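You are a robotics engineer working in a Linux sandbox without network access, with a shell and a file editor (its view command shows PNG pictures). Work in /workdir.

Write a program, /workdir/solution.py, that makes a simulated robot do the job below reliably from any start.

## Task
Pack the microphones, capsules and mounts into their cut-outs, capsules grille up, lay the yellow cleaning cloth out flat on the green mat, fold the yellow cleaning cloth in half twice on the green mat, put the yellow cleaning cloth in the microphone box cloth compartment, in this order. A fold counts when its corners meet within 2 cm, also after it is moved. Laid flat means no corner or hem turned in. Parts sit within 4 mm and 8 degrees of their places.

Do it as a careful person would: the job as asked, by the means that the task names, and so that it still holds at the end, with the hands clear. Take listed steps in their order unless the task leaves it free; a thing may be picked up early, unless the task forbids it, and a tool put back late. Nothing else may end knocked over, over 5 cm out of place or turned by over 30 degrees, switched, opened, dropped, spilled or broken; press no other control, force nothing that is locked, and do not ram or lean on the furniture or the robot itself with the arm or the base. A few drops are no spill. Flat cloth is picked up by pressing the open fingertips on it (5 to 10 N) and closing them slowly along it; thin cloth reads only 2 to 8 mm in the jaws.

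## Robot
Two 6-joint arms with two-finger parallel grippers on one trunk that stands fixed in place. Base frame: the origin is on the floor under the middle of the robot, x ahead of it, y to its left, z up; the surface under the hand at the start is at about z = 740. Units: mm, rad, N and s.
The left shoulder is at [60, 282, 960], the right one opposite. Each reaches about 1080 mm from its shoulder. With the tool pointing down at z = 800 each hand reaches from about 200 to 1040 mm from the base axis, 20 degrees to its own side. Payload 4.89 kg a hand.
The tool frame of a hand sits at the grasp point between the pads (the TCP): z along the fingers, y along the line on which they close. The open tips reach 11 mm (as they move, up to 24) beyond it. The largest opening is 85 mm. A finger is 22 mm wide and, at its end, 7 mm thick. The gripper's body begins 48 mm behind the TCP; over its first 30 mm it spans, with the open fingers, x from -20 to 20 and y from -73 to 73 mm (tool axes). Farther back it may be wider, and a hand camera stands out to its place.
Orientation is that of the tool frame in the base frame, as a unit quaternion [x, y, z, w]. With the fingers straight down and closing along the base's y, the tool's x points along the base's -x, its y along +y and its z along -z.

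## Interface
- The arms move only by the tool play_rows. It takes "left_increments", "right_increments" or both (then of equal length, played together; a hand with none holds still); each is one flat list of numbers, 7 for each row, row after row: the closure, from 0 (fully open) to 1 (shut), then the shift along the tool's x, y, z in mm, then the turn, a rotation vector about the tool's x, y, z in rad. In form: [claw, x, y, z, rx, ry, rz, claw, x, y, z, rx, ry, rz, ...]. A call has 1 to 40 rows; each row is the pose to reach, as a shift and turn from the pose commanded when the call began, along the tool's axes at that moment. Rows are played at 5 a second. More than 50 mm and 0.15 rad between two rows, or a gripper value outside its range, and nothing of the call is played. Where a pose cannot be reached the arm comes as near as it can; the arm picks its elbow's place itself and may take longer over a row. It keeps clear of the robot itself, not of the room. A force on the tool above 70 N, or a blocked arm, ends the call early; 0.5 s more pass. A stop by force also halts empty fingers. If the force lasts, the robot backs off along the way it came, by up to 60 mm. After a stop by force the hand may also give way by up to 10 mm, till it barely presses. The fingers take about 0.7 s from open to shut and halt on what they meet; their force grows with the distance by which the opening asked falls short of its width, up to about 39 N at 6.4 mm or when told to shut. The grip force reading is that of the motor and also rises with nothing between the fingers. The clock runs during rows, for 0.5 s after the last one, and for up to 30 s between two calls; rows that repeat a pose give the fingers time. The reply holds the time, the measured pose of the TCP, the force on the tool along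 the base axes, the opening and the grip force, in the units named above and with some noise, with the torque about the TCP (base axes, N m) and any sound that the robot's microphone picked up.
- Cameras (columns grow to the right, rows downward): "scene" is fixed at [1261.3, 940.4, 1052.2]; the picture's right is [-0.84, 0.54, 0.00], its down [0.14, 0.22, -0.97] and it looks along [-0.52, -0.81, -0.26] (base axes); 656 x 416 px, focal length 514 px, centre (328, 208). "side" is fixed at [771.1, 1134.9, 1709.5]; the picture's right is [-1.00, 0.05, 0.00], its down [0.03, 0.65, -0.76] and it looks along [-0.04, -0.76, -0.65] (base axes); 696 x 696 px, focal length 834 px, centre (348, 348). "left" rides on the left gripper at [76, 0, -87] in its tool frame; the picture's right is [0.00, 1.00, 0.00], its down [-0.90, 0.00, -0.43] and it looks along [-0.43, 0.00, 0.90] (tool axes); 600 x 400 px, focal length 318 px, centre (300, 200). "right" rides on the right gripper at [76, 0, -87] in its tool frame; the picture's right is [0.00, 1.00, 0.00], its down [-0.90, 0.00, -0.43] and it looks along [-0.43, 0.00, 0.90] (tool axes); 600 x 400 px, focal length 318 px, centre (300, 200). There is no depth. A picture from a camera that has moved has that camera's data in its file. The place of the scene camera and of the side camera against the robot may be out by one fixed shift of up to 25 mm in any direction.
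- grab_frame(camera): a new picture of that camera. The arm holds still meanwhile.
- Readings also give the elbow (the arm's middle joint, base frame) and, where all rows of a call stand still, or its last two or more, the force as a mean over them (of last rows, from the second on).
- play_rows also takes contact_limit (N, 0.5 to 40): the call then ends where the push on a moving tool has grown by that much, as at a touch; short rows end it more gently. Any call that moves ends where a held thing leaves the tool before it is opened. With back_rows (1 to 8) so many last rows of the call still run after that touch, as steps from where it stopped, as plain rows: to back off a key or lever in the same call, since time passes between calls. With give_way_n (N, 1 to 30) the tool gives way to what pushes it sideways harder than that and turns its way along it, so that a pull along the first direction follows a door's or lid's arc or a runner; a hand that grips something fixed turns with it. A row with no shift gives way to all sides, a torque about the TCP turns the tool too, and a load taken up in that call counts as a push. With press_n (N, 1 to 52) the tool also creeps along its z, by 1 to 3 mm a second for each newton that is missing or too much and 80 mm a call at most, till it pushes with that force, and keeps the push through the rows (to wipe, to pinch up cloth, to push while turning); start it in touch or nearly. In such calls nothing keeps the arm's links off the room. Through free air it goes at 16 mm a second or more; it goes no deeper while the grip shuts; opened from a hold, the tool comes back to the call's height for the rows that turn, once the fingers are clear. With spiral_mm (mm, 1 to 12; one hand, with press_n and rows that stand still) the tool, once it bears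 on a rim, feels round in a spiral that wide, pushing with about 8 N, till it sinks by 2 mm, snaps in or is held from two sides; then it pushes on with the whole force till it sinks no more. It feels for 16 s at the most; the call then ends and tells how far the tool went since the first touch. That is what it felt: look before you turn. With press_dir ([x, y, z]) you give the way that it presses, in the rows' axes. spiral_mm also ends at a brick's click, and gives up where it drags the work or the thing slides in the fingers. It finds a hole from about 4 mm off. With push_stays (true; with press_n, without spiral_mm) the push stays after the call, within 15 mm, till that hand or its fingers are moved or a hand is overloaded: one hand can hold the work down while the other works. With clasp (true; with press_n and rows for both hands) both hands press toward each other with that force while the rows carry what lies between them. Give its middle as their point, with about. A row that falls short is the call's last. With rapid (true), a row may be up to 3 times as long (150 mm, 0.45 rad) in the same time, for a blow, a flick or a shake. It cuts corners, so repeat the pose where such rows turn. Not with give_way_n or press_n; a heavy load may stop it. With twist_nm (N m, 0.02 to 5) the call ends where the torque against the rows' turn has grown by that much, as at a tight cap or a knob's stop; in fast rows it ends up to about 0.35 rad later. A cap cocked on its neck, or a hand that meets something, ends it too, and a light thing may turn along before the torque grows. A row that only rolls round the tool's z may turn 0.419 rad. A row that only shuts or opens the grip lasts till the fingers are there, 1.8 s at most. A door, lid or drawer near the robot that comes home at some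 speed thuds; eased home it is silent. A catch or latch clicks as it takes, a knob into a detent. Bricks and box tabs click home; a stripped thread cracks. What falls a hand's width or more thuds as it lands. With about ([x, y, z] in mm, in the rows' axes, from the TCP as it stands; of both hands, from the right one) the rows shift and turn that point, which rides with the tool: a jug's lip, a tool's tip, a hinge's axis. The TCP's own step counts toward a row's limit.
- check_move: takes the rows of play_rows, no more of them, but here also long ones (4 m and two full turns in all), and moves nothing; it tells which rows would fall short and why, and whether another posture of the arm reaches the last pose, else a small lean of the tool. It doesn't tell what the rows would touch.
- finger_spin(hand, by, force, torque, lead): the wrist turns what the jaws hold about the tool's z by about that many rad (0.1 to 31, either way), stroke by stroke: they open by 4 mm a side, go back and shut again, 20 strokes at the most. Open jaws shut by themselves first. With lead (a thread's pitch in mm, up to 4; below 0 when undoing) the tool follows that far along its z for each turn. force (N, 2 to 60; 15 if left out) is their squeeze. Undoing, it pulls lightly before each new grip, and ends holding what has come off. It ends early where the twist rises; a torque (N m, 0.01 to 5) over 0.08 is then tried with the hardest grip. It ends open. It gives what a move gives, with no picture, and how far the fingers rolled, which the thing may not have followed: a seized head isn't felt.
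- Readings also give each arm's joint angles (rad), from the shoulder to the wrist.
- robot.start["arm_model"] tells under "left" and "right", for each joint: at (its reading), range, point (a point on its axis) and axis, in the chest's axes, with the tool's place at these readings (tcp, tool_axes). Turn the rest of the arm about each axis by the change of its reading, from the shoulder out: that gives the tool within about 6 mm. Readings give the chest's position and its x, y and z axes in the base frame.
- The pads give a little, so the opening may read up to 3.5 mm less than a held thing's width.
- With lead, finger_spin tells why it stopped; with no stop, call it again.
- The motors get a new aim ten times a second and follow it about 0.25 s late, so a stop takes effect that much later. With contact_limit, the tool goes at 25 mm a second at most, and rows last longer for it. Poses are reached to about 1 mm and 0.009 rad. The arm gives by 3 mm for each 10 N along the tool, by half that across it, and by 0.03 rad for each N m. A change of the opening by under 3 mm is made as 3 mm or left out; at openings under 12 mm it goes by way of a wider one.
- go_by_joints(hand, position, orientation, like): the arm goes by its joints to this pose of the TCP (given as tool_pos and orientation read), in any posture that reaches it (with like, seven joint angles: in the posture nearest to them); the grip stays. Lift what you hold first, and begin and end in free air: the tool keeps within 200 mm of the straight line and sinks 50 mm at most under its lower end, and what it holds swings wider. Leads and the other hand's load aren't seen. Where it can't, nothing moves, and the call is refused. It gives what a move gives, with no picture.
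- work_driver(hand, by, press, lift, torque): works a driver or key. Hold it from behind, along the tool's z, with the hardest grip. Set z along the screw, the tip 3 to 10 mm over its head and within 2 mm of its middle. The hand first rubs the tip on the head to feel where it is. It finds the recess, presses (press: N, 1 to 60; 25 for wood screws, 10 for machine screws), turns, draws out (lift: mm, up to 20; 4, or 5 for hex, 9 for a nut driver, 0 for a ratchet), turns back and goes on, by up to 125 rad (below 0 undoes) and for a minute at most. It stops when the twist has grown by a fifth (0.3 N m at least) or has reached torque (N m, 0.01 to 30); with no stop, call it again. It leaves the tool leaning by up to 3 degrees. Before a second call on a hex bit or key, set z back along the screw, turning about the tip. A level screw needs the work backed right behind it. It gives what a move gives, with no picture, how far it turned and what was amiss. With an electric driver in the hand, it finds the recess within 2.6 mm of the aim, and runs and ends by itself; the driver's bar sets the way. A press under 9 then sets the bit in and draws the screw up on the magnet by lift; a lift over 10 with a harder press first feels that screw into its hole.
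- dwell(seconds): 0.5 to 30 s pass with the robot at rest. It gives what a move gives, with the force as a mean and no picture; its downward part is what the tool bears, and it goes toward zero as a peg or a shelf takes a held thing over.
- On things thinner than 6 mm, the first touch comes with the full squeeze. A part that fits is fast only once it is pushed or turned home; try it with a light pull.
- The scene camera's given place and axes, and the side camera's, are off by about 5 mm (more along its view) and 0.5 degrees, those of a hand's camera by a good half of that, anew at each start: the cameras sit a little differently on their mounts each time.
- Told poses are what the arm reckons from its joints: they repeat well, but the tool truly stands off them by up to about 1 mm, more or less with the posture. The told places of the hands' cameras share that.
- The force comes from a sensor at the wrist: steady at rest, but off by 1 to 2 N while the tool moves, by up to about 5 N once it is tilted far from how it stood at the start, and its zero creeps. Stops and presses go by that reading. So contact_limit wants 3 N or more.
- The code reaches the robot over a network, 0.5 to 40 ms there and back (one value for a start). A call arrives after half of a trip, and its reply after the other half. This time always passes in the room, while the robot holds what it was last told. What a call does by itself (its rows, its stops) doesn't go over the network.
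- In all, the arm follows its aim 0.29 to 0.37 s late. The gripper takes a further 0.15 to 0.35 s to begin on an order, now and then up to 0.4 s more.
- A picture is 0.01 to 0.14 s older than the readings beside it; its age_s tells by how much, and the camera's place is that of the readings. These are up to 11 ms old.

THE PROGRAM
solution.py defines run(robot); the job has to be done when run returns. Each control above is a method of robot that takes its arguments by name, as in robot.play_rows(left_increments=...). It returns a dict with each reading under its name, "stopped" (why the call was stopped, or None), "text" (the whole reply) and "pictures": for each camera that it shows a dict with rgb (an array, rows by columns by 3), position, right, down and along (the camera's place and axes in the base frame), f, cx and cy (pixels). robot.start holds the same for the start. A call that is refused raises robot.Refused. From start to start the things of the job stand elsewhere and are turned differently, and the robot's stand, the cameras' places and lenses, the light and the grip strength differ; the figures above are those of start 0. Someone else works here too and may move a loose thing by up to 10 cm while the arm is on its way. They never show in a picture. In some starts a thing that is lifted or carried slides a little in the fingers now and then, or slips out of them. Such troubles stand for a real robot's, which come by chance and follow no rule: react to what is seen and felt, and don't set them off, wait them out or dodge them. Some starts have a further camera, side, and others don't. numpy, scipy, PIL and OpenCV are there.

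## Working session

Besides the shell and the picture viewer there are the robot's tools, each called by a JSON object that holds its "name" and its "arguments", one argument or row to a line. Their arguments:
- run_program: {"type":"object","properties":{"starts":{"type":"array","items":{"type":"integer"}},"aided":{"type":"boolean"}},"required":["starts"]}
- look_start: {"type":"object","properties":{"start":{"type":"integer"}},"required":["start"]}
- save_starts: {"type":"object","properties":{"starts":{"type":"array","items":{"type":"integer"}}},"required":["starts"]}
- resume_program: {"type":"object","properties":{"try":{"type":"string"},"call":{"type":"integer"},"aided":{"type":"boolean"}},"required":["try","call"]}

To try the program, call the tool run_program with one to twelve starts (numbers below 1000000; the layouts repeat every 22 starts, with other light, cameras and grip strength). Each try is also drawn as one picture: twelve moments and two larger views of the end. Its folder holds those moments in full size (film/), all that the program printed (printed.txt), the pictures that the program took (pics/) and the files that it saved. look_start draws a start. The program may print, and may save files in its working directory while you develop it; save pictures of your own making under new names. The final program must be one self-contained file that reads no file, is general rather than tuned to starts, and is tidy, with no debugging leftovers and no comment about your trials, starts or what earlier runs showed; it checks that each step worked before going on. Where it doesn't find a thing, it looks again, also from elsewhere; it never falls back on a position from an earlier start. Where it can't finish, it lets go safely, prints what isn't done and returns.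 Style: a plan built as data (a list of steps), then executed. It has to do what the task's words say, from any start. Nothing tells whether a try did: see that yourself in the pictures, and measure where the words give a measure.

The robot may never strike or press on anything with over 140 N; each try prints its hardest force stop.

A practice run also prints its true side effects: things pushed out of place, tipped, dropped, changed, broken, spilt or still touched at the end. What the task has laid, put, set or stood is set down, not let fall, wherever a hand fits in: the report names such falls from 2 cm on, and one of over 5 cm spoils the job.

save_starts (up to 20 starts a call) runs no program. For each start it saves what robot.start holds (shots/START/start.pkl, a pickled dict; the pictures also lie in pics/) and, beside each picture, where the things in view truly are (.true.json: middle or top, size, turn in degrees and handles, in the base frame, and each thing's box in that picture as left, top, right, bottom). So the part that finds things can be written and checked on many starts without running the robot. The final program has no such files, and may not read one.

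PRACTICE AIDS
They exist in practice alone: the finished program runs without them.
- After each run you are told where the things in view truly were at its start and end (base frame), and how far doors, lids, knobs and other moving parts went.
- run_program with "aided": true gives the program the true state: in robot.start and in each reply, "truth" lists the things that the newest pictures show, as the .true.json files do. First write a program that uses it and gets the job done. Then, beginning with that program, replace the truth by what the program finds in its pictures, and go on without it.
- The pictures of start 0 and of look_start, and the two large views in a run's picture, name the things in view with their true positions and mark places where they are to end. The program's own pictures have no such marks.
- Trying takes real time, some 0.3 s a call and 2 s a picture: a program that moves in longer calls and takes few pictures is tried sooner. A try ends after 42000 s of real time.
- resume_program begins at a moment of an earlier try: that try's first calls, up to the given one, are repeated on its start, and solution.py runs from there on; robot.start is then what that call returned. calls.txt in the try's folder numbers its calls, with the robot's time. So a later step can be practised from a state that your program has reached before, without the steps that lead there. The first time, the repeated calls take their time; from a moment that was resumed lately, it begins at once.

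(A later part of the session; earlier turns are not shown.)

```bash
cd /workdir; cat fin/a_motion.py fin/g_hands.py
```

```text
"""Packs a microphone kit, then lays out, folds and stows its cleaning cloth, guided by the hands' cameras."""
import itertools
from collections import namedtuple
from contextlib import suppress
from functools import partial

import cv2
import numpy as np
from scipy import ndimage, optimize
from scipy.spatial.transform import Rotation

HANDS = ("left", "right")
UP = np.array([0.0, 0.0, 1.0])
TIP = 24.0            # the shut fingertips end this far beyond the TCP
FULL_OPEN = 85.0
TABLE = 740.0
CAMERA = np.array([76.0, 0.0, -87.0 - TIP])       # from the fingertips, in the tool's axes


class Halt(Exception):
    """A step cannot go on."""


class Hopeless(Halt):
    """A step cannot go on, and another try would not help."""


# ---------------------------------------------------------------- geometry and motion

def other_than(hand):
    return HANDS[hand == HANDS[0]]


def unit(v):
    return np.asarray(v, float) / max(np.linalg.norm(v), 1e-9)


def heading(angle):
    return np.array([np.cos(angle), np.sin(angle), 0.0])


def angle_of(v):
    return float(np.arctan2(v[1], v[0]))


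def wrap(angle, period=2 * np.pi):
    return (angle + period / 2) % period - period / 2


def at(point, z):
    return np.array([point[0], point[1], z], float)


def turn(vector):
    return Rotation.from_rotvec(vector).as_matrix()


def tool_down(yaw, lean=0.0):
    """Tool axes with the camera looking toward `yaw`, the fingers leaning that way by `lean`."""
    return turn(UP * yaw) @ turn([0.0, -lean, 0.0]) @ np.diag([-1.0, 1.0, -1.0])


class Arm:
    """Geometry of one arm and the pose and opening that it was last told."""
    UPPER_ARM, FOREARM = 425.0, 392.0
    LONGEST, SHORTEST, ROLL = 806.0, 170.0, 2.9

    def __init__(self, name, start):
        self.name = name
        points = np.array(start["arm_model"][name]["point"], float)
        self.base = points[0] + np.array(start["chest position"], float)
        self.offset = 135.0 * np.sign(points[0][1])
        self.opening = min(start[name + "_opening"], FULL_OPEN)
        self.sync(start)

    def sync(self, reply):
        self.axes = Rotation.from_quat(reply[self.name + "_orientation"]).as_matrix()
        self.tip = np.array(reply[self.name + "_tool_pos"], float) + TIP * self.axes[:, 2]

    def bearing(self, point):
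        return angle_of(point - self.base)

    def wrist(self, tip, axes):
        """The way that the arm points, the way of the wrist's link, and the wrist's place from the shoulder."""
        last = tip - (242.0 + TIP) * axes[:, 2] - self.base
        radius = max(np.hypot(last[0], last[1]), abs(self.offset))
        ahead = heading(angle_of(last) + np.arcsin(self.offset / radius))
        link = unit(np.cross(axes[:, 2], np.cross(UP, ahead)))
        return ahead, link, last - 100.0 * link

    def posture(self, tip, axes):
        """Distance from the shoulder to the wrist, and the roll of the last joint."""
        ahead, link, wrist = self.wrist(tip, axes)
        span = np.hypot(wrist @ ahead, wrist[2])
        return (span if wrist @ ahead > 0 else 0.0), np.arctan2(-link @ axes[:, 1], -link @ axes[:, 0])

    def reaches(self, tip, axes, margin=0.0):
        span, roll = self.posture(tip, axes)
        return self.SHORTEST + margin <= span <= self.LONGEST - margin and abs(roll) <= self.ROLL

    def stretched(self, tip, axes):
        """The axes, leaned along the arm by as little as brings the tip within reach."""
        span = self.posture(tip, axes)[0]
        if self.SHORTEST <= span <= self.LONGEST:
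            return axes
        hinge = np.cross(heading(self.bearing(tip)), UP) * (1.0 if span > self.LONGEST else -1.0)
        best, least = axes, np.inf
        for lean in np.arange(0.01, 1.0, 0.01):
            leaned = turn(hinge * lean) @ axes
            if leaned[2, 2] > -0.55:
                break
            span = self.posture(tip, leaned)[0]
            miss = max(span - self.LONGEST, self.SHORTEST - span)
            if miss < least:
                best, least = leaned, miss
            if miss <= 0:
                break
        return best

    def upright(self, point, yaw, wish=0.0, most=0.5):
        """The lean about the closing line, as near to the wish as may be, that reaches down to this point; or None."""
        for lean in sorted(np.arange(-most, most + 0.01, 0.02), key=lambda lean: abs(lean - wish)):
            if all(self.reaches(point + UP * rise, tool_down(yaw, lean), 3.0) for rise in (0, 30)):
                return lean
        return None

    def body(self, tip, axes, opening):
        """Balls (x, y, z, radius) that stand for the hand with its camera and the arm, with the room that the robot keeps round it."""
        half = opening / 2
        fingers = [(half + 4, -12, 13), (half + 10, -40, 16), (18 + 0.9 * half, -55, 20), (45 + 0.24 * half, -88, 22)]
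        hand = np.array([(0, sign * y, z, radius) for y, z, radius in fingers for sign in (-1, 1)] + [
            (0, 0, -95, 32), (0, 0, -135, 42), (-45, 0, -110, 22), (*CAMERA, 24), (0, 0, -180, 45), (0, 0, -266, 55)], float)
        hand[:, :3] = tip + hand[:, :3] @ axes.T
        ahead, _, wrist = self.wrist(tip, axes)
        end = ahead * (wrist @ ahead) + UP * wrist[2]
        span = np.clip(np.linalg.norm(end), self.SHORTEST, self.LONGEST)
        rise = np.arctan2(end[2], end @ ahead) + np.arccos(
            (self.UPPER_ARM ** 2 + span ** 2 - self.FOREARM ** 2) / (2 * self.UPPER_ARM * span))
        elbow = self.UPPER_ARM * (np.cos(rise) * ahead + np.sin(rise) * UP)
        inward = np.cross(ahead, UP) * self.offset
        links = [(np.r_[[wrist, (wrist + end) / 2], np.linspace(end, elbow, 7)], 52.0),
                 (np.array([elbow + inward / 2]), 100.0), (inward + np.linspace(elbow, 0 * elbow, 7), 90.0)]
        return np.concatenate([hand] + [np.c_[self.base + points, np.full(len(points), radius)] for points, radius in links])

    def spelled(self, tip, axes):
        """A pose as tip, lean and yaw; between two of them the roll goes the way round that the last joint allows."""
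        lean = unit(np.cross(-UP, axes[:, 2])) * np.arccos(np.clip(-axes[2, 2], -1.0, 1.0))
        free = self.bearing(tip) + wrap(self.posture(tip, axes)[1])
        return np.r_[tip, lean, free + wrap(angle_of(-(turn(-lean) @ axes)[:, 0]) - free)]


class Rig:
    """Moves the fingertips of one or both hands through waypoints in the base frame."""

    def __init__(self, robot):
        self.robot = robot
        self.reply = robot.start
        self.arms = {name: Arm(name, robot.start) for name in HANDS}

    def read(self, hand, what):
        return self.reply[f"{hand}_{what}"]

    def gap(self, rows):
        """The least distance between the arms in these rows; a hand without rows stands still."""
        one, other = (np.array([arm.body(*pose) for pose in rows.get(hand, [(arm.tip, arm.axes, arm.opening)])])
                      for hand, arm in self.arms.items())
        one, other = one[:, :, None], other[:, None]
        return (np.linalg.norm(one[..., :3] - other[..., :3], axis=-1) - one[..., 3] - other[..., 3]).min()

    def rows(self, ways, step):
        """Rows (tip, axes, opening) for each hand; the hands pass their waypoints together."""
        last = {hand: (self.arms[hand].tip, self.arms[hand].axes, self.arms[hand].opening) for hand in ways}
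        rows = {hand: [last[hand]] for hand in ways}
        for index in range(max(map(len, ways.values()))):
            ends = {}
            for hand, way in ways.items():
                given = tuple(way[min(index, len(way) - 1)]) + (None, None)
                goal = tuple(old if new is None else new for old, new in zip(last[hand], given))
                ends[hand] = [np.r_[self.arms[hand].spelled(*pose[:2]), pose[2]] for pose in (last[hand], goal)]
                last[hand] = goal
            count = max(max(np.linalg.norm((end - start)[:3]) / step, np.linalg.norm((end - start)[3:7]) / 0.14, 1.0)
                        for start, end in ends.values())
            for share in np.linspace(0.0, 1.0, int(np.ceil(count - 1e-6)) + 1)[1:]:
                goals = {}
                for hand, (start, end) in ends.items():
                    mix = start + share * (end - start)
                    goals[hand] = mix[:3], self.arms[hand].stretched(mix[:3], turn(mix[3:6]) @ tool_down(mix[6])), mix[7]
                self.extend(rows, goals)
        return {hand: own[1:] for hand, own in rows.items()}

    @staticmethod
    def extend(rows, goals):
        """Adds each hand's goal to its rows, in as many steps as the robot needs."""
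        starts = {hand: rows[hand][-1] for hand in goals}
        spins = {hand: Rotation.from_matrix(goals[hand][1] @ starts[hand][1].T).as_rotvec() for hand in goals}
        count = int(max(max((np.linalg.norm(goals[hand][0] - starts[hand][0]) + TIP * np.linalg.norm(spin)) / 49.5,
                            np.linalg.norm(spin) / 0.148) for hand, spin in spins.items())) + 1
        for share in np.arange(1, count + 1) / count:
            for hand, (tip, axes, opening) in starts.items():
                rows[hand].append((tip + share * (goals[hand][0] - tip), turn(share * spins[hand]) @ axes,
                                   opening + share * (goals[hand][2] - opening)))

    def play(self, rows, **options):
        """Plays the rows and returns why they were stopped, or None."""
        for first in range(0, max(map(len, rows.values())), 40):
            increments = {}
            for hand, own in rows.items():
                arm, flat = self.arms[hand], []
                for tip, axes, opening in own[first:first + 40]:
                    flat.append(np.clip(1.0 - opening / FULL_OPEN, 0.0, 1.0))
                    flat.extend(arm.axes.T @ (tip - arm.tip - TIP * (axes[:, 2] - arm.axes[:, 2])))
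                    flat.extend(Rotation.from_matrix(arm.axes.T @ axes).as_rotvec())
                increments[hand + "_increments"] = [float(value) for value in flat]
            self.reply = self.robot.play_rows(**increments, **options)
            stopped = self.reply["stopped"]
            for hand, own in rows.items():
                arm = self.arms[hand]
                arm.tip, arm.axes, arm.opening = own[first:first + 40][-1]
                miss = np.linalg.norm(arm.tip - TIP * arm.axes[:, 2] - self.read(hand, "tool_pos"))
                if miss > 15.0 and not stopped:
                    stopped = f"the {hand} hand fell short"
            if stopped or "press_n" in options:
                for hand in rows:
                    self.arms[hand].sync(self.reply)
            if stopped:
                return stopped
        return None

    def move(self, step=45.0, hold=0, options=None, **ways):
        """ways: for each hand a list of (tip, axes, opening); None keeps what was before."""
        rows = self.rows(ways, step)
        if self.gap(rows) < min(-6.0, self.gap({}) - 3.0):
            log("MEET", round(self.gap(rows)), round(self.gap({})))
            return "the arms would meet"
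        return self.play({hand: own + own[-1:] * hold for hand, own in rows.items()}, **(options or {}))

    def picture(self, camera):
        return self.robot.grab_frame(camera=camera)["pictures"][camera]


# ---------------------------------------------------------------- pinching and carrying the cloth

LAYER = 2.0                       # the cloth's thickness
RIGHT_HEM = -180.0                # the mat's y at which the cloth's right side is to lie
GATHERED = 8.0                    # the opening down to which the fingers close under a press
FIRM = 12.0                       # the least grip force of fingers that are truly shut

Hold = namedtuple("Hold", "spot line width cost", defaults=[0.0])       # a pinch; its closing line points to the outer finger
Grip = namedtuple("Grip", "hold tip axes twist last_axes")


def shortening(opening):
    """By how much the open fingers are shorter than the shut ones."""
    return 56.7 - np.sqrt(57.0 ** 2 - (opening / 2 - 6.0) ** 2)


def edge_drop(axes, opening=0.0):
    """How far the lowest edge of the fingers lies under the point between their tips."""
    return 11 * abs(axes[2, 0]) + (7 + opening / 2) * abs(axes[2, 1]) - shortening(opening)


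def tilted(axes, toward, angle):
    """The axes with the hand's body tipped toward this direction."""
    return turn(np.cross(UP, toward) * angle) @ axes


def descent(end, way, length, run_up):
    """Points along which a hanging cloth is drawn down, so that its lower edge is swept back and it lies without slack."""
    return [end - way * back + UP * up for back, up in ((length + run_up, length + 12), (length - 25, length - 38), (30, 24), (0, 0))]


def arcs(starts, goals, twist):
    """For each hand (point, turn made) on the way to its goal, while the pair turns about its middle."""
    first, last = (np.mean(list(points.values()), 0) for points in (starts, goals))
    shares = np.linspace(0.0, 1.0, 2 + int(abs(twist) / 0.3) * (len(starts) - 1))[:-1]
    return {hand: [((1 - share) * (first + turn(UP * share * twist) @ (starts[hand] - first))
                    + share * (last + turn(UP * (share - 1) * twist) @ (goals[hand] - last)), turn(UP * share * twist))
                   for share in shares] for hand in starts}


class ClothHands:
    """Pinches the cloth, carries it and lets it go, with one hand or both."""

    def __init__(self, scene):
        self.scene, self.rig, self.arms = scene, scene.rig, scene.arms

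    def mat_axis(self, quarters=0):
        return heading(self.scene.mat[2] + quarters * np.pi / 2)

    def front(self):
        """The mat's x at which the cloth's near side is to lie."""
        return next((x for x in np.arange(-166, -110, 8.0)
                     if self.arms["left"].reaches(self.scene.on_mat(x + 38, 60), tool_down(0), 40)), -110.0)

    def depth(self, point):
        """How far behind the table's front edge the point lies."""
        return within(self.scene.mat, point)[0] - self.scene.edge

    def may_pinch(self, spot):
        box = self.scene.box
        return clearance(spot, box, BOX_HALF) > 30 and self.depth(spot) > 24 or clearance(spot, compartment_of(box), COMPARTMENT_HALF) < -40

    def run_up(self, ends, way, length):
        """The longest run-up for a descent that the hands can reach."""
        for run_up in (75, 60, 45, 35, 25):
            starts = {hand: descent(end, way, length, run_up)[0] + 15 * heading(self.arms[hand].bearing(end)) for hand, end in ends.items()}
            if all(self.arms[hand].reaches(start, self.arms[hand].stretched(start, tool_down(0.0))) for hand, start in starts.items()):
                return run_up
        return 15

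    def options(self, hand, holds, twist, swing, course, dodges):
        """The ways in which this hand can take the cloth and bring it along, as (cost, grip, poses)."""
        arm = self.arms[hand]
        for hold, side, dodge in itertools.product(holds, (np.pi / 2, -np.pi / 2), dodges):
            yaw, spot = hold.line + side, at(hold.spot, TABLE + level_at(self.scene.box, hold.spot))
            lean = arm.upright(spot, yaw, dodge)
            if lean is None or not self.may_pinch(spot):
                continue
            axes = tool_down(yaw, lean)
            last_axes = tool_down(yaw + twist, arm.upright(course[-1], yaw + twist, dodge, 0.36) or dodge)
            tip = spot + heading(yaw) * np.clip(60 * lean, -8, 8) + UP * edge_drop(axes, hold.width)
            carried = [(point, made @ axes) for point, made in swing] + [(point, last_axes) for point in course]
            poses = [(tip, axes, hold.width), (tip - heading(hold.line) * hold.width / 2, axes, 0.0)]
            poses += [(point, arm.stretched(point, attitude), 0.0) for point, attitude in carried]
            rolls = np.array([arm.posture(*pose[:2])[1] for pose in poses])
            if all(arm.reaches(*pose[:2]) for pose in poses[:1] + poses[2:]) and (len(dodges) == 1 or abs(np.diff(rolls)).max() < 2.0):
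                cost = hold.cost + 1.5 * abs(lean) + np.hypot(*poses[-1][1][2, :2]) + 0.05 * abs(rolls).max() + 0.2 * np.ptp(rolls)
                yield cost, Grip(hold, tip, axes, twist, last_axes), poses

    def plan(self, holds, twist, courses):
        """The best grips out of each hand's holds with which the cloth can be turned so far and follow the courses; or None."""
        swings = arcs({hand: own[0].spot + UP * 90 for hand, own in holds.items()}, {hand: own[0] for hand, own in courses.items()}, twist)
        dodges = (0.0,) if len(holds) == 1 else (0.0, 0.15, -0.15, 0.3, -0.3, 0.45, -0.45)
        options = [list(self.options(hand, own, twist, swings[hand], courses[hand], dodges)) for hand, own in holds.items()]
        for choice in sorted(itertools.product(*options), key=lambda choice: sum(option[0] for option in choice)):
            grips, poses = ({hand: option[index] for hand, option in zip(holds, choice)} for index in (1, 2))
            if len(holds) == 1 or (self.rig.gap({hand: own[:2] for hand, own in poses.items()}) > 4 and self.rig.gap(poses) > 4
                                   and self.rig.gap(self.rig.rows(self.approach(grips, 1), 45.0)) > 4):
                return grips
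        return None

    def approach(self, grips, layers):
        """The ways of the open fingertips to just over the cloth."""
        ways = {}
        for hand, grip in grips.items():
            now, tip = self.arms[hand].tip, grip.tip + UP * (LAYER * layers + 1)
            ways[hand] = [(tip + UP * rise, grip.axes, grip.hold.width) for rise in (70, 28, 9, 0)]
            ways[hand] = ways[hand][2:] if np.linalg.norm(now - tip) < 25 else [(at(now, max(now[2], TABLE + 60)),)] + ways[hand]
        return ways

    def holds(self, hand, least=0.25):
        return self.arms[hand].opening == 0 and self.rig.read(hand, "opening") > least and self.rig.read(hand, "grip_force") > 1.5

    def shut(self, hands):
        """Shuts the fingers in a move of its own; those that halt without force are eased and shut again."""
        for attempt in range(3):
            if attempt:
                self.rig.move(**{hand: [(None, None, max(GATHERED, self.rig.read(hand, "opening") + 4))] for hand in hands})
            self.rig.move(**{hand: [(None, None, 0.0)] for hand in hands})
            hands = [hand for hand in hands if self.rig.read(hand, "grip_force") < FIRM]
            if not hands:
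                return

    def pinch(self, grips, layers=1, slide=1.0, least=0.25):
        """Presses the open fingertips on the cloth and shuts them; with `slide` the inner finger keeps its place."""
        rig, missing = self.rig, grips
        for attempt in range(3):
            if rig.move(**self.approach(missing, layers)):
                break
            rows = {}
            for hand, (hold, _, axes, *_) in missing.items():
                out = axes[:, 1] * np.sign(axes[:, 1] @ heading(hold.line))
                closing = list(np.linspace(hold.width, GATHERED, 6)) + [GATHERED]
                rows[hand] = [(self.arms[hand].tip - slide * out * (hold.width - opening) / 2, axes, opening)
                              for opening in [hold.width] * 4 + closing]
            rig.play(rows, press_n=8 + attempt)
            self.shut(missing)
            rig.move(step=8, hold=1, **{hand: [(self.arms[hand].tip + UP * 14,)] for hand in missing})
            log("PINCH", attempt, layers, {hand: (rig.read(hand, "opening"), rig.read(hand, "grip_force"), round(57 * np.hypot(*grips[hand].axes[2, :2]))) for hand in missing})
            for hand in missing:
                self.arms[hand].sync(rig.reply)
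            missing = {hand: grip._replace(hold=grip.hold._replace(width=grip.hold.width + 4),
                                           tip=grip.tip - 4 * slide * heading(grip.hold.line))
                       for hand, grip in missing.items() if not self.holds(hand, least)}
            if not missing:
                return True
            rig.move(**{hand: [(None, None, 36.0)] for hand in missing})
        self.set_down()
        return False

    def low(self, hand, point, axes, opening=0.0):
        """The pose in which the lowest edge of the fingers is as high as this point."""
        axes = self.arms[hand].stretched(point, axes)
        return point + UP * edge_drop(axes, opening), axes, opening

    def raised(self, hand):
        tip = self.arms[hand].tip
        return (at(tip, max(tip[2], TABLE + 100)),)

    def follow(self, ways, step):
        """Moves the pinched cloth along the ways; if it is lost, sets down what is left."""
        stopped = self.rig.move(step=step, hold=1, **ways)
        if stopped or not all(map(self.holds, ways)):
            log("LOST", stopped, [self.rig.read(hand, "opening") for hand in ways])
            self.set_down(any(self.depth(pose[0]) < 0 for way in ways.values() for pose in way))
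            return False
        return True

    def hoist(self, grips, goals, height, step):
        """Lifts the cloth straight up to this height and swings it to the goals."""
        twist = next(iter(grips.values())).twist
        swings = arcs({hand: at(self.arms[hand].tip, TABLE + height) for hand in grips}, goals, twist)
        return self.follow({hand: [(point, made @ grip.axes) for point, made in swings[hand]] + [(goals[hand], grip.last_axes)]
                            for hand, grip in grips.items()}, step)

    def carry(self, grips, courses, step):
        return self.follow({hand: [self.low(hand, point, grips[hand].last_axes) for point in course]
                            for hand, course in courses.items()}, step)

    def sweep(self, grips, ends, length):
        """Lets go, and brushes the pinched ridge down and outward with the inner finger."""
        ways = {}
        for hand, grip in grips.items():
            out = heading(grip.hold.line + grip.twist)
            ways[hand] = [self.low(hand, ends[hand] + out * share * length, grip.last_axes, 16.0)
                          for share in (0, 0, 0, 0, 0.15, 0.3, 0.5, 0.75, 1)]
            ways[hand] += [(ways[hand][-1][0] + UP * rise,) for rise in (10, 35, 75)]
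        if self.rig.move(**ways):
            self.set_down()

    def smooth(self, grips, openings, press, lead=0):
        """Opens under a press, the inner finger at rest, so that the outer one wipes outward; the fingers lead by so many rows."""
        rows = {}
        for hand, grip in grips.items():
            arm, out = self.arms[hand], heading(grip.hold.line + grip.twist)
            rows[hand] = [(arm.tip + out * (made - openings[0]) / 2 + UP * (edge_drop(arm.axes, made) - edge_drop(arm.axes, openings[0])),
                           arm.axes, asked) for made, asked in zip(openings, openings[lead:] + openings[-1:] * lead)]
        self.rig.play(rows, press_n=press)
        self.rig.move(step=20, **{hand: [(self.arms[hand].tip + UP * 10,), (self.arms[hand].tip + UP * 70,)] for hand in grips})

    def unpinch(self, grips):
        """Lets go so that the pinched ridge is drawn flat."""
        self.smooth(grips, [0, 0, 0, 6, 12, 12, *range(18, 56, 6), 56, 56], 4)

    def set_down(self, draped=False):
        """Lets go and lifts the hands clear; a cloth that hangs from them, or over the table's edge, is first drawn down on the mat."""
        scene, rig = self.scene, self.rig
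        depths = {hand: self.depth(arm.tip) for hand, arm in self.arms.items() if self.holds(hand)}
        holder = next((hand for hand, depth in depths.items() if depth < (240 if draped else 44) or self.arms[hand].tip[2] > TABLE + 60), None)
        if holder and min(depths.values()) < 150:
            inward = (150 - min(depths.values())) * self.mat_axis()
            rig.move(step=25, **{hand: [self.raised(hand), (self.raised(hand)[0] + inward,)] for hand in HANDS})
        free = [hand for hand in HANDS if hand != holder]
        rig.move(**{hand: [(None, None, max(self.arms[hand].opening, 30.0))] for hand in free})
        rig.move(**{hand: [self.raised(hand)] for hand in free})
        if holder:
            arm, end = self.arms[holder], scene.on_mat(self.front() + 60, RIGHT_HEM + 45, LAYER + 4)
            scene.travel(holder, at(arm.tip, TABLE + 380), arm.axes, 0.0)
            if rig.move(step=35, **{holder: [self.low(holder, point, arm.axes) for point in descent(end, -self.mat_axis(), 280, 20)]}):
                rig.move(step=5, options={"contact_limit": 5}, **{holder: [(at(arm.tip, TABLE + 30),)]})
            rig.move(**{holder: [(None, None, 30.0)]})
            rig.move(**{holder: [self.raised(holder)]})
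            scene.cloth = scene.on_mat(0, -120)
```

```bash
cd /workdir; cat fin/h_flatten.py
```

```text
# ---------------------------------------------------------------- laying the cloth flat

PINCH_WIDTH = 32.0
MOST_SPREADS = 45                 # over the whole job
BLUNT = 29.0                      # the tip of a corner that is turned in is wider than this


def holds_at(corner, wish):
    """Pinches with both fingertips on this tip of the outline; best is a closing line turned by `wish` from its middle."""
    half, holds = np.clip(corner.angle / 2, 0.55, 0.95), []
    normals = np.array([heading(angle_of(corner.out) + sign * (np.pi / 2 - half)) for sign in (1, -1)])
    for swing in np.radians([-45, -22, 0, 22, 45]):
        line = angle_of(corner.out) + swing
        insets = (PINCH_WIDTH / 2 + 7) * abs(normals @ heading(line)) + 11 * abs(normals @ heading(line + np.pi / 2)) + 3
        spot = corner.point[:2] - np.linalg.solve(normals[:, :2], insets)
        holds.append(Hold(at(spot, TABLE), line, PINCH_WIDTH, 0.6 * abs(swing - wish)))
    return sorted(holds, key=lambda hold: hold.cost)


def inset(corner, hold, twist):
    """From the tip to the finger that stays, when both are turned so far."""
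    return turn(UP * twist) @ at(hold.spot - hold.width / 2 * heading(hold.line) - corner.point, 0)


class Flattener(ClothHands):
    """Hangs the cloth from two corners and draws it down on the mat, again and again till it lies flat."""

    def __init__(self, scene):
        super().__init__(scene)
        self.random = np.random.default_rng(0)
        self.areas = []           # the share of the cloth that lay open, before each move
        self.laid = []            # where the held tips were let go, and how sure it was that they are corners
        self.trail = None         # the way in which the cloth trailed behind the hands
        self.turned = True        # whether the last move turned the cloth
        self.combed = False       # whether it drew the cloth over the table's edge
        self.accepted = None      # the number of moves after which it last lay flat

    def flatten(self):
        while len(self.areas) < MOST_SPREADS:
            outline = self.scene.see_cloth()
            if self.lies_square(outline) and self.accepted != len(self.areas):
                if [ear for ear in self.ears(outline) if self.brush(ear)]:
                    outline = self.scene.see_cloth()
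                if self.lies_square(outline) and not self.ears(outline):
                    self.laid, self.trail, self.accepted = [], None, len(self.areas)
                    return
            self.areas.append(area_of(outline) / SIDE ** 2)
            moves = self.finishing_moves(outline) + self.opening_moves(outline)
            self.laid, self.trail = [], None
            if not any(move() for _, move in sorted(moves, key=lambda entry: -entry[0])[:40]):
                self.fetch(outline)
        raise Hopeless("the cloth does not come to lie flat")

    def lies_square(self, outline):
        """Whether the outline is the full square but for small ears, on the mat and placed for folding."""
        area, shortest, slackest = (np.interp(len(self.areas), (10, 28), limits) for limits in ((1.008, 0.995), (283, 278), (10, 12)))
        if area_of(outline) < area * SIDE ** 2:
            return False
        square, tips = quadrangle(outline, self.scene.mat), []
        for corner in square:
            tip, width = tip_of(outline, corner)
            hidden = min(corner.gap, 11) * (width > BLUNT)
            tips.append(tip + hidden * corner.out)
            if corner.lengths[0] > SIDE + 20 or abs(corner.angle - np.pi / 2) > 0.09 or corner.gap - hidden > slackest:
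                return False
        points = within(self.scene.mat, [corner.point for corner in square])[:, :2]
        return (np.linalg.norm(tips - np.roll(tips, 1, 0), axis=1).min() > shortest
                and (abs(points) < np.add(MAT_HALF, 8)).all() and points[:2, 1].mean() < RIGHT_HEM + 25)

    def ears(self, outline):
        """The corners that are turned in, each with the middle of its crease as its point."""
        tips = [(corner, *tip_of(outline, corner)) for corner in quadrangle(outline, self.scene.mat)]
        return [corner._replace(point=tip) for corner, tip, width in tips if width > BLUNT]

    def brush(self, ear):
        """Sets the fingers down behind an ear and wipes it outward; False if the hand can't get at it."""
        lines = angle_of(ear.out) + np.array([0.0, 0.3, -0.3, 0.6, -0.6])
        holds = [Hold(at(ear.point - 42 * heading(line), TABLE), line, 30.0, abs(line - lines[0])) for line in lines
                 if clearance(ear.point + 28 * heading(line), self.scene.box, BOX_HALF) > 16]
        grips = holds and self.plan({"left": holds}, 0.0, {"left": [holds[0].spot + UP * 70]})
        log("BRUSH", within(self.scene.mat, ear.point)[:2].round().tolist(), grips and (round(grips["left"].hold.cost, 1), round(57 * np.hypot(*grips["left"].axes[2, :2]))))
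        if grips and not self.rig.move(**self.approach(grips, 1)):
            self.smooth(grips, [30] * 6 + list(range(36, 79, 6)) + [78] * 2, 5, 2)
        return bool(grips)

    def finishing_moves(self, outline):
        """For a cloth that is nearly open: spreads by one of its sides that comb out the worse corners, as (worth, move)."""
        if self.areas[-1] < 0.75:
            return []
        square = quadrangle(outline, self.scene.mat)
        flaws = [max(corner.gap - 8, 0) for corner in square]
        if self.areas[-1] < 0.85 and max(flaws) > 20:
            return []
        near_right, far_right, far_left, near_left = (
            corner._replace(point=corner.point - max(corner.gap - 5, 0) * corner.out) for corner in square)
        again = self.turned and flaws[0] > flaws[2] + 0.3 * flaws[1]
        back = self.combed and flaws[1] > 10 and flaws[0] + flaws[3] < 3
        stale = self.combed and not self.turned and self.areas[-1] < self.areas[-2] + 0.04
        sides = [(7 + 4 * again - 5.5 * stale, far_left, far_right, 1), (9, far_right, near_right, 1),
                 (6 + 6 * back, near_left, near_right, -1), (5, near_right, far_right, -1)]
        return [(worth, partial(self.spread, left, right, sense)) for worth, left, right, sense in sides
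                if abs(np.linalg.norm(left.point - right.point) - SIDE) < 70]

    def sureness(self, corner, outline):
        """From 0 to 1: how sure it is that this tip is a corner: by its looks, now or when it was taken, or as it hung lowest."""
        signs = [trueness(corner)] + [0.7 * was for point, was in self.laid if np.linalg.norm((point - corner.point)[:2]) < 30]
        if self.trail is not None and corner.angle < 2.6:
            signs.append(0.45 * np.exp(-(((outline - corner.point) @ self.trail).max() / 50) ** 2))
        return max(signs)

    def opening_moves(self, outline):
        """Draws by one tip and spreads by two, as (worth, move); worth most are sure corners with a straight hem between them."""
        corners, moves = corners_of(outline), []
        stuck = len(self.areas) % 4 == 0 and max(self.areas[-4:]) < 0.6
        for corner in corners:
            sure = self.sureness(corner, outline)
            moves.append((sure - 0.3 + 2 * stuck + 0.2 * self.random.random(), partial(self.draw, corner)))
            ahead = np.roll(outline, -np.linalg.norm(outline - corner.point, axis=1).argmin(), 0)
            for sense, path in ((-1, ahead[::-1]), (1, ahead)):
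                for other in corners * (sense < 0) + [edge_point(path, 200.0, sense)]:
                    chord = other.point - corner.point
                    edge = path[:np.linalg.norm(path - other.point, axis=1).argmin() + 1]
                    length, inward = np.linalg.norm(chord), sense * np.cross(UP, unit(chord))
                    if not 130 < length < SIDE + 20 or np.mean((outline - corner.point) @ inward > 0) < 0.6:
                        continue
                    straight = np.exp(-(abs((edge - corner.point) @ inward).max() / 14) ** 2)
                    again = sum(np.linalg.norm((point - tip.point)[:2]) < 50 for point, _ in self.laid for tip in (corner, other)) > 1
                    worth = (sure + self.sureness(other, outline) + 0.3 * length / SIDE - 1.5 * again + 0.2 * self.random.random()
                             + 0.4 * straight * (length / SIDE + (length > SIDE - 30)))
                    first, second = (corner, other)[::sense]
                    moves += [(worth, partial(self.spread, first, second, -1)), (worth + 0.05, partial(self.spread, second, first, 1))]
        return moves

    def fetch(self, outline):
        """Takes the cloth wherever a hand can, and draws it down on the mat."""
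        inner = np.float32(outline[::4, :2])
        spots = [at(spot, TABLE) for spot in itertools.product(*map(np.arange, inner.min(0), inner.max(0), (12, 12)))
                 if cv2.pointPolygonTest(inner, tuple(map(float, spot)), True) > 16]
        for hand, arm in self.arms.items():
            for spot in sorted(spots, key=lambda spot: np.linalg.norm(spot - arm.base) + 40 * self.random.random()):
                over = {hand: [spot + UP * 120]}
                grips = self.plan({hand: [Hold(spot, arm.bearing(spot) + np.pi / 2, 44.0)]}, 0.0, over)
                if grips:
                    log("FETCH", hand, within(self.scene.mat, spot)[:2])
                    if self.pinch(grips, 2, 0.0) and self.carry(grips, over, 25.0):
                        self.set_down()
                    return
        raise Halt("the cloth is out of reach")

    def draw(self, corner):
        """Draws the cloth out by this tip to the mat's right side, where both hands reach it; False if it can't be taken."""
        scene = self.scene
        goal, way = scene.on_mat(self.front() + 230, RIGHT_HEM - 12, LAYER + 1), heading(scene.mat[2] - 1.25)
        along = at(goal - corner.point, 0)
        dragged = np.linalg.norm(along) > 80 and unit(along) @ corner.out > 0.2 and unit(along) @ way > 0.4
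        holds, twist = holds_at(corner, 0.0), wrap(angle_of(way) - angle_of(corner.out))

        def courses(hold):
            end = goal + inset(corner, hold, twist)
            if dragged:
                return {"left": [hold.spot + 0.25 * (end - hold.spot) + UP * 45, end - way * 30 + UP * 24, end]}
            return {"left": [at((hold.spot + scene.on_mat(-60, 0)) / 2, TABLE + 390)] + descent(end, way, 340, 25)}

        grips = self.plan({"left": holds}, twist, courses(holds[0]))
        if grips is None:
            return False
        log("DRAW", within(scene.mat, corner.point)[:2].round().tolist(), round(trueness(corner), 2), dragged)
        if self.pinch(grips) and self.carry(grips, courses(grips["left"].hold), 35.0):
            self.unpinch(grips)
            scene.cloth, self.laid, self.trail = (goal + scene.on_mat(-60, 150)) / 2, [(goal, trueness(corner))], -way
        self.turned, self.combed = True, False
        return True

    def spread(self, left, right, sense):
        """Hangs the cloth from these two tips, stretches it and draws it down flat; False if the hands can't take them.

        With sense -1 it is drawn toward the robot, with +1 away from it, over the table's edge, which combs it out.
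        """
        scene, corners = self.scene, {"left": left, "right": right}
        way, aside, front = sense * self.mat_axis(), self.mat_axis(1), self.front()
        twist = wrap(angle_of(aside) - angle_of(left.point - right.point))

        def courses(holds, span):
            insets = {hand: inset(corners[hand], holds[hand], twist) for hand in HANDS}
            back = {hand: np.clip(-way @ insets[hand], 10, 45) for hand in HANDS}
            y = RIGHT_HEM + np.clip(aside @ insets["right"], 25, 45)
            ends = {hand: scene.on_mat(front + SIDE / 2 + sense * (SIDE / 2 - back[hand]), y + span * (hand == "left"), LAYER + 1)
                    for hand in HANDS}
            length = SIDE - np.mean(list(back.values()))
            if sense > 0 and front < scene.edge + 64:
                edge = front + length - scene.edge + 6
                combing = [(edge - 120, length + 65), (edge + 40, length + 45), (edge + 40, 150), (edge - 25, 40), (30, 24), (0, 0)]
                return {hand: [end - way * short + UP * up for short, up in combing] for hand, end in ends.items()}
            run_up = self.run_up(ends, way, length)
            return {hand: [end - way * 200 + UP * (length + 65)] + descent(end, way, length, run_up) for hand, end in ends.items()}

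        holds = {"left": holds_at(left, sense * np.pi / 4), "right": holds_at(right, -sense * np.pi / 4)}
        span = np.clip(np.linalg.norm(left.point - right.point) - 90, 120, SIDE - 105)
        slack, taut = (courses({hand: own[0] for hand, own in holds.items()}, width) for width in (span, span + 55))
        grips = self.plan(holds, twist, {hand: slack[hand][:1] + taut[hand][1:3] + slack[hand][1:] for hand in HANDS})
        if grips is None:
            return False
        log("SPREAD", sense, round(np.degrees(twist)), [(within(scene.mat, c.point)[:2].round().tolist(), round(trueness(c), 2), round(np.degrees(wrap(grips[h].hold.line - angle_of(c.out))))) for h, c in corners.items()])
        holds = {hand: grip.hold for hand, grip in grips.items()}
        self.turned, self.combed = abs(twist) > 0.6, sense > 0
        if not (self.pinch(grips) and self.hoist(grips, {hand: own[0] for hand, own in courses(holds, span).items()}, 100.0, 35.0)):
            return True
        self.rig.move(step=4, options={"contact_limit": 3}, left=[(courses(holds, SIDE - 45)["left"][0],)])
        for arm in self.arms.values():
            arm.sync(self.rig.reply)
        taut = courses(holds, aside @ (self.arms["left"].tip - self.arms["right"].tip) - 4)
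        log("WIDTH", round(aside @ (self.arms["left"].tip - self.arms["right"].tip)), [self.rig.read(hand, "opening") for hand in HANDS])
        if not all(map(self.holds, HANDS)):
            self.set_down()
        elif self.carry(grips, {hand: own[1:-1] for hand, own in taut.items()}, 30.0) and self.touch_down(grips, taut, way):
            self.unpinch(grips)
            self.laid = [(taut[hand][-1] - inset(corners[hand], holds[hand], twist), trueness(corners[hand])) for hand in HANDS]
            scene.cloth, self.trail = scene.on_mat(front + SIDE / 2, RIGHT_HEM + SIDE / 2), -way
        return True

    def touch_down(self, grips, courses, way):
        """Lowers the hands inward, if they have the room, and slides them out again, so that the hanging tips are not laid under."""
        outs = {hand: heading(grip.hold.line + grip.twist) for hand, grip in grips.items()}
        self.rig.move(step=30, hold=1, **{hand: [self.low(hand, courses[hand][-1] - out * (20 + 12 * max(way @ out, 0)), grips[hand].last_axes)]
                                          for hand, out in outs.items()})
        return self.carry(grips, {hand: course[-1:] for hand, course in courses.items()}, 10.0)
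```

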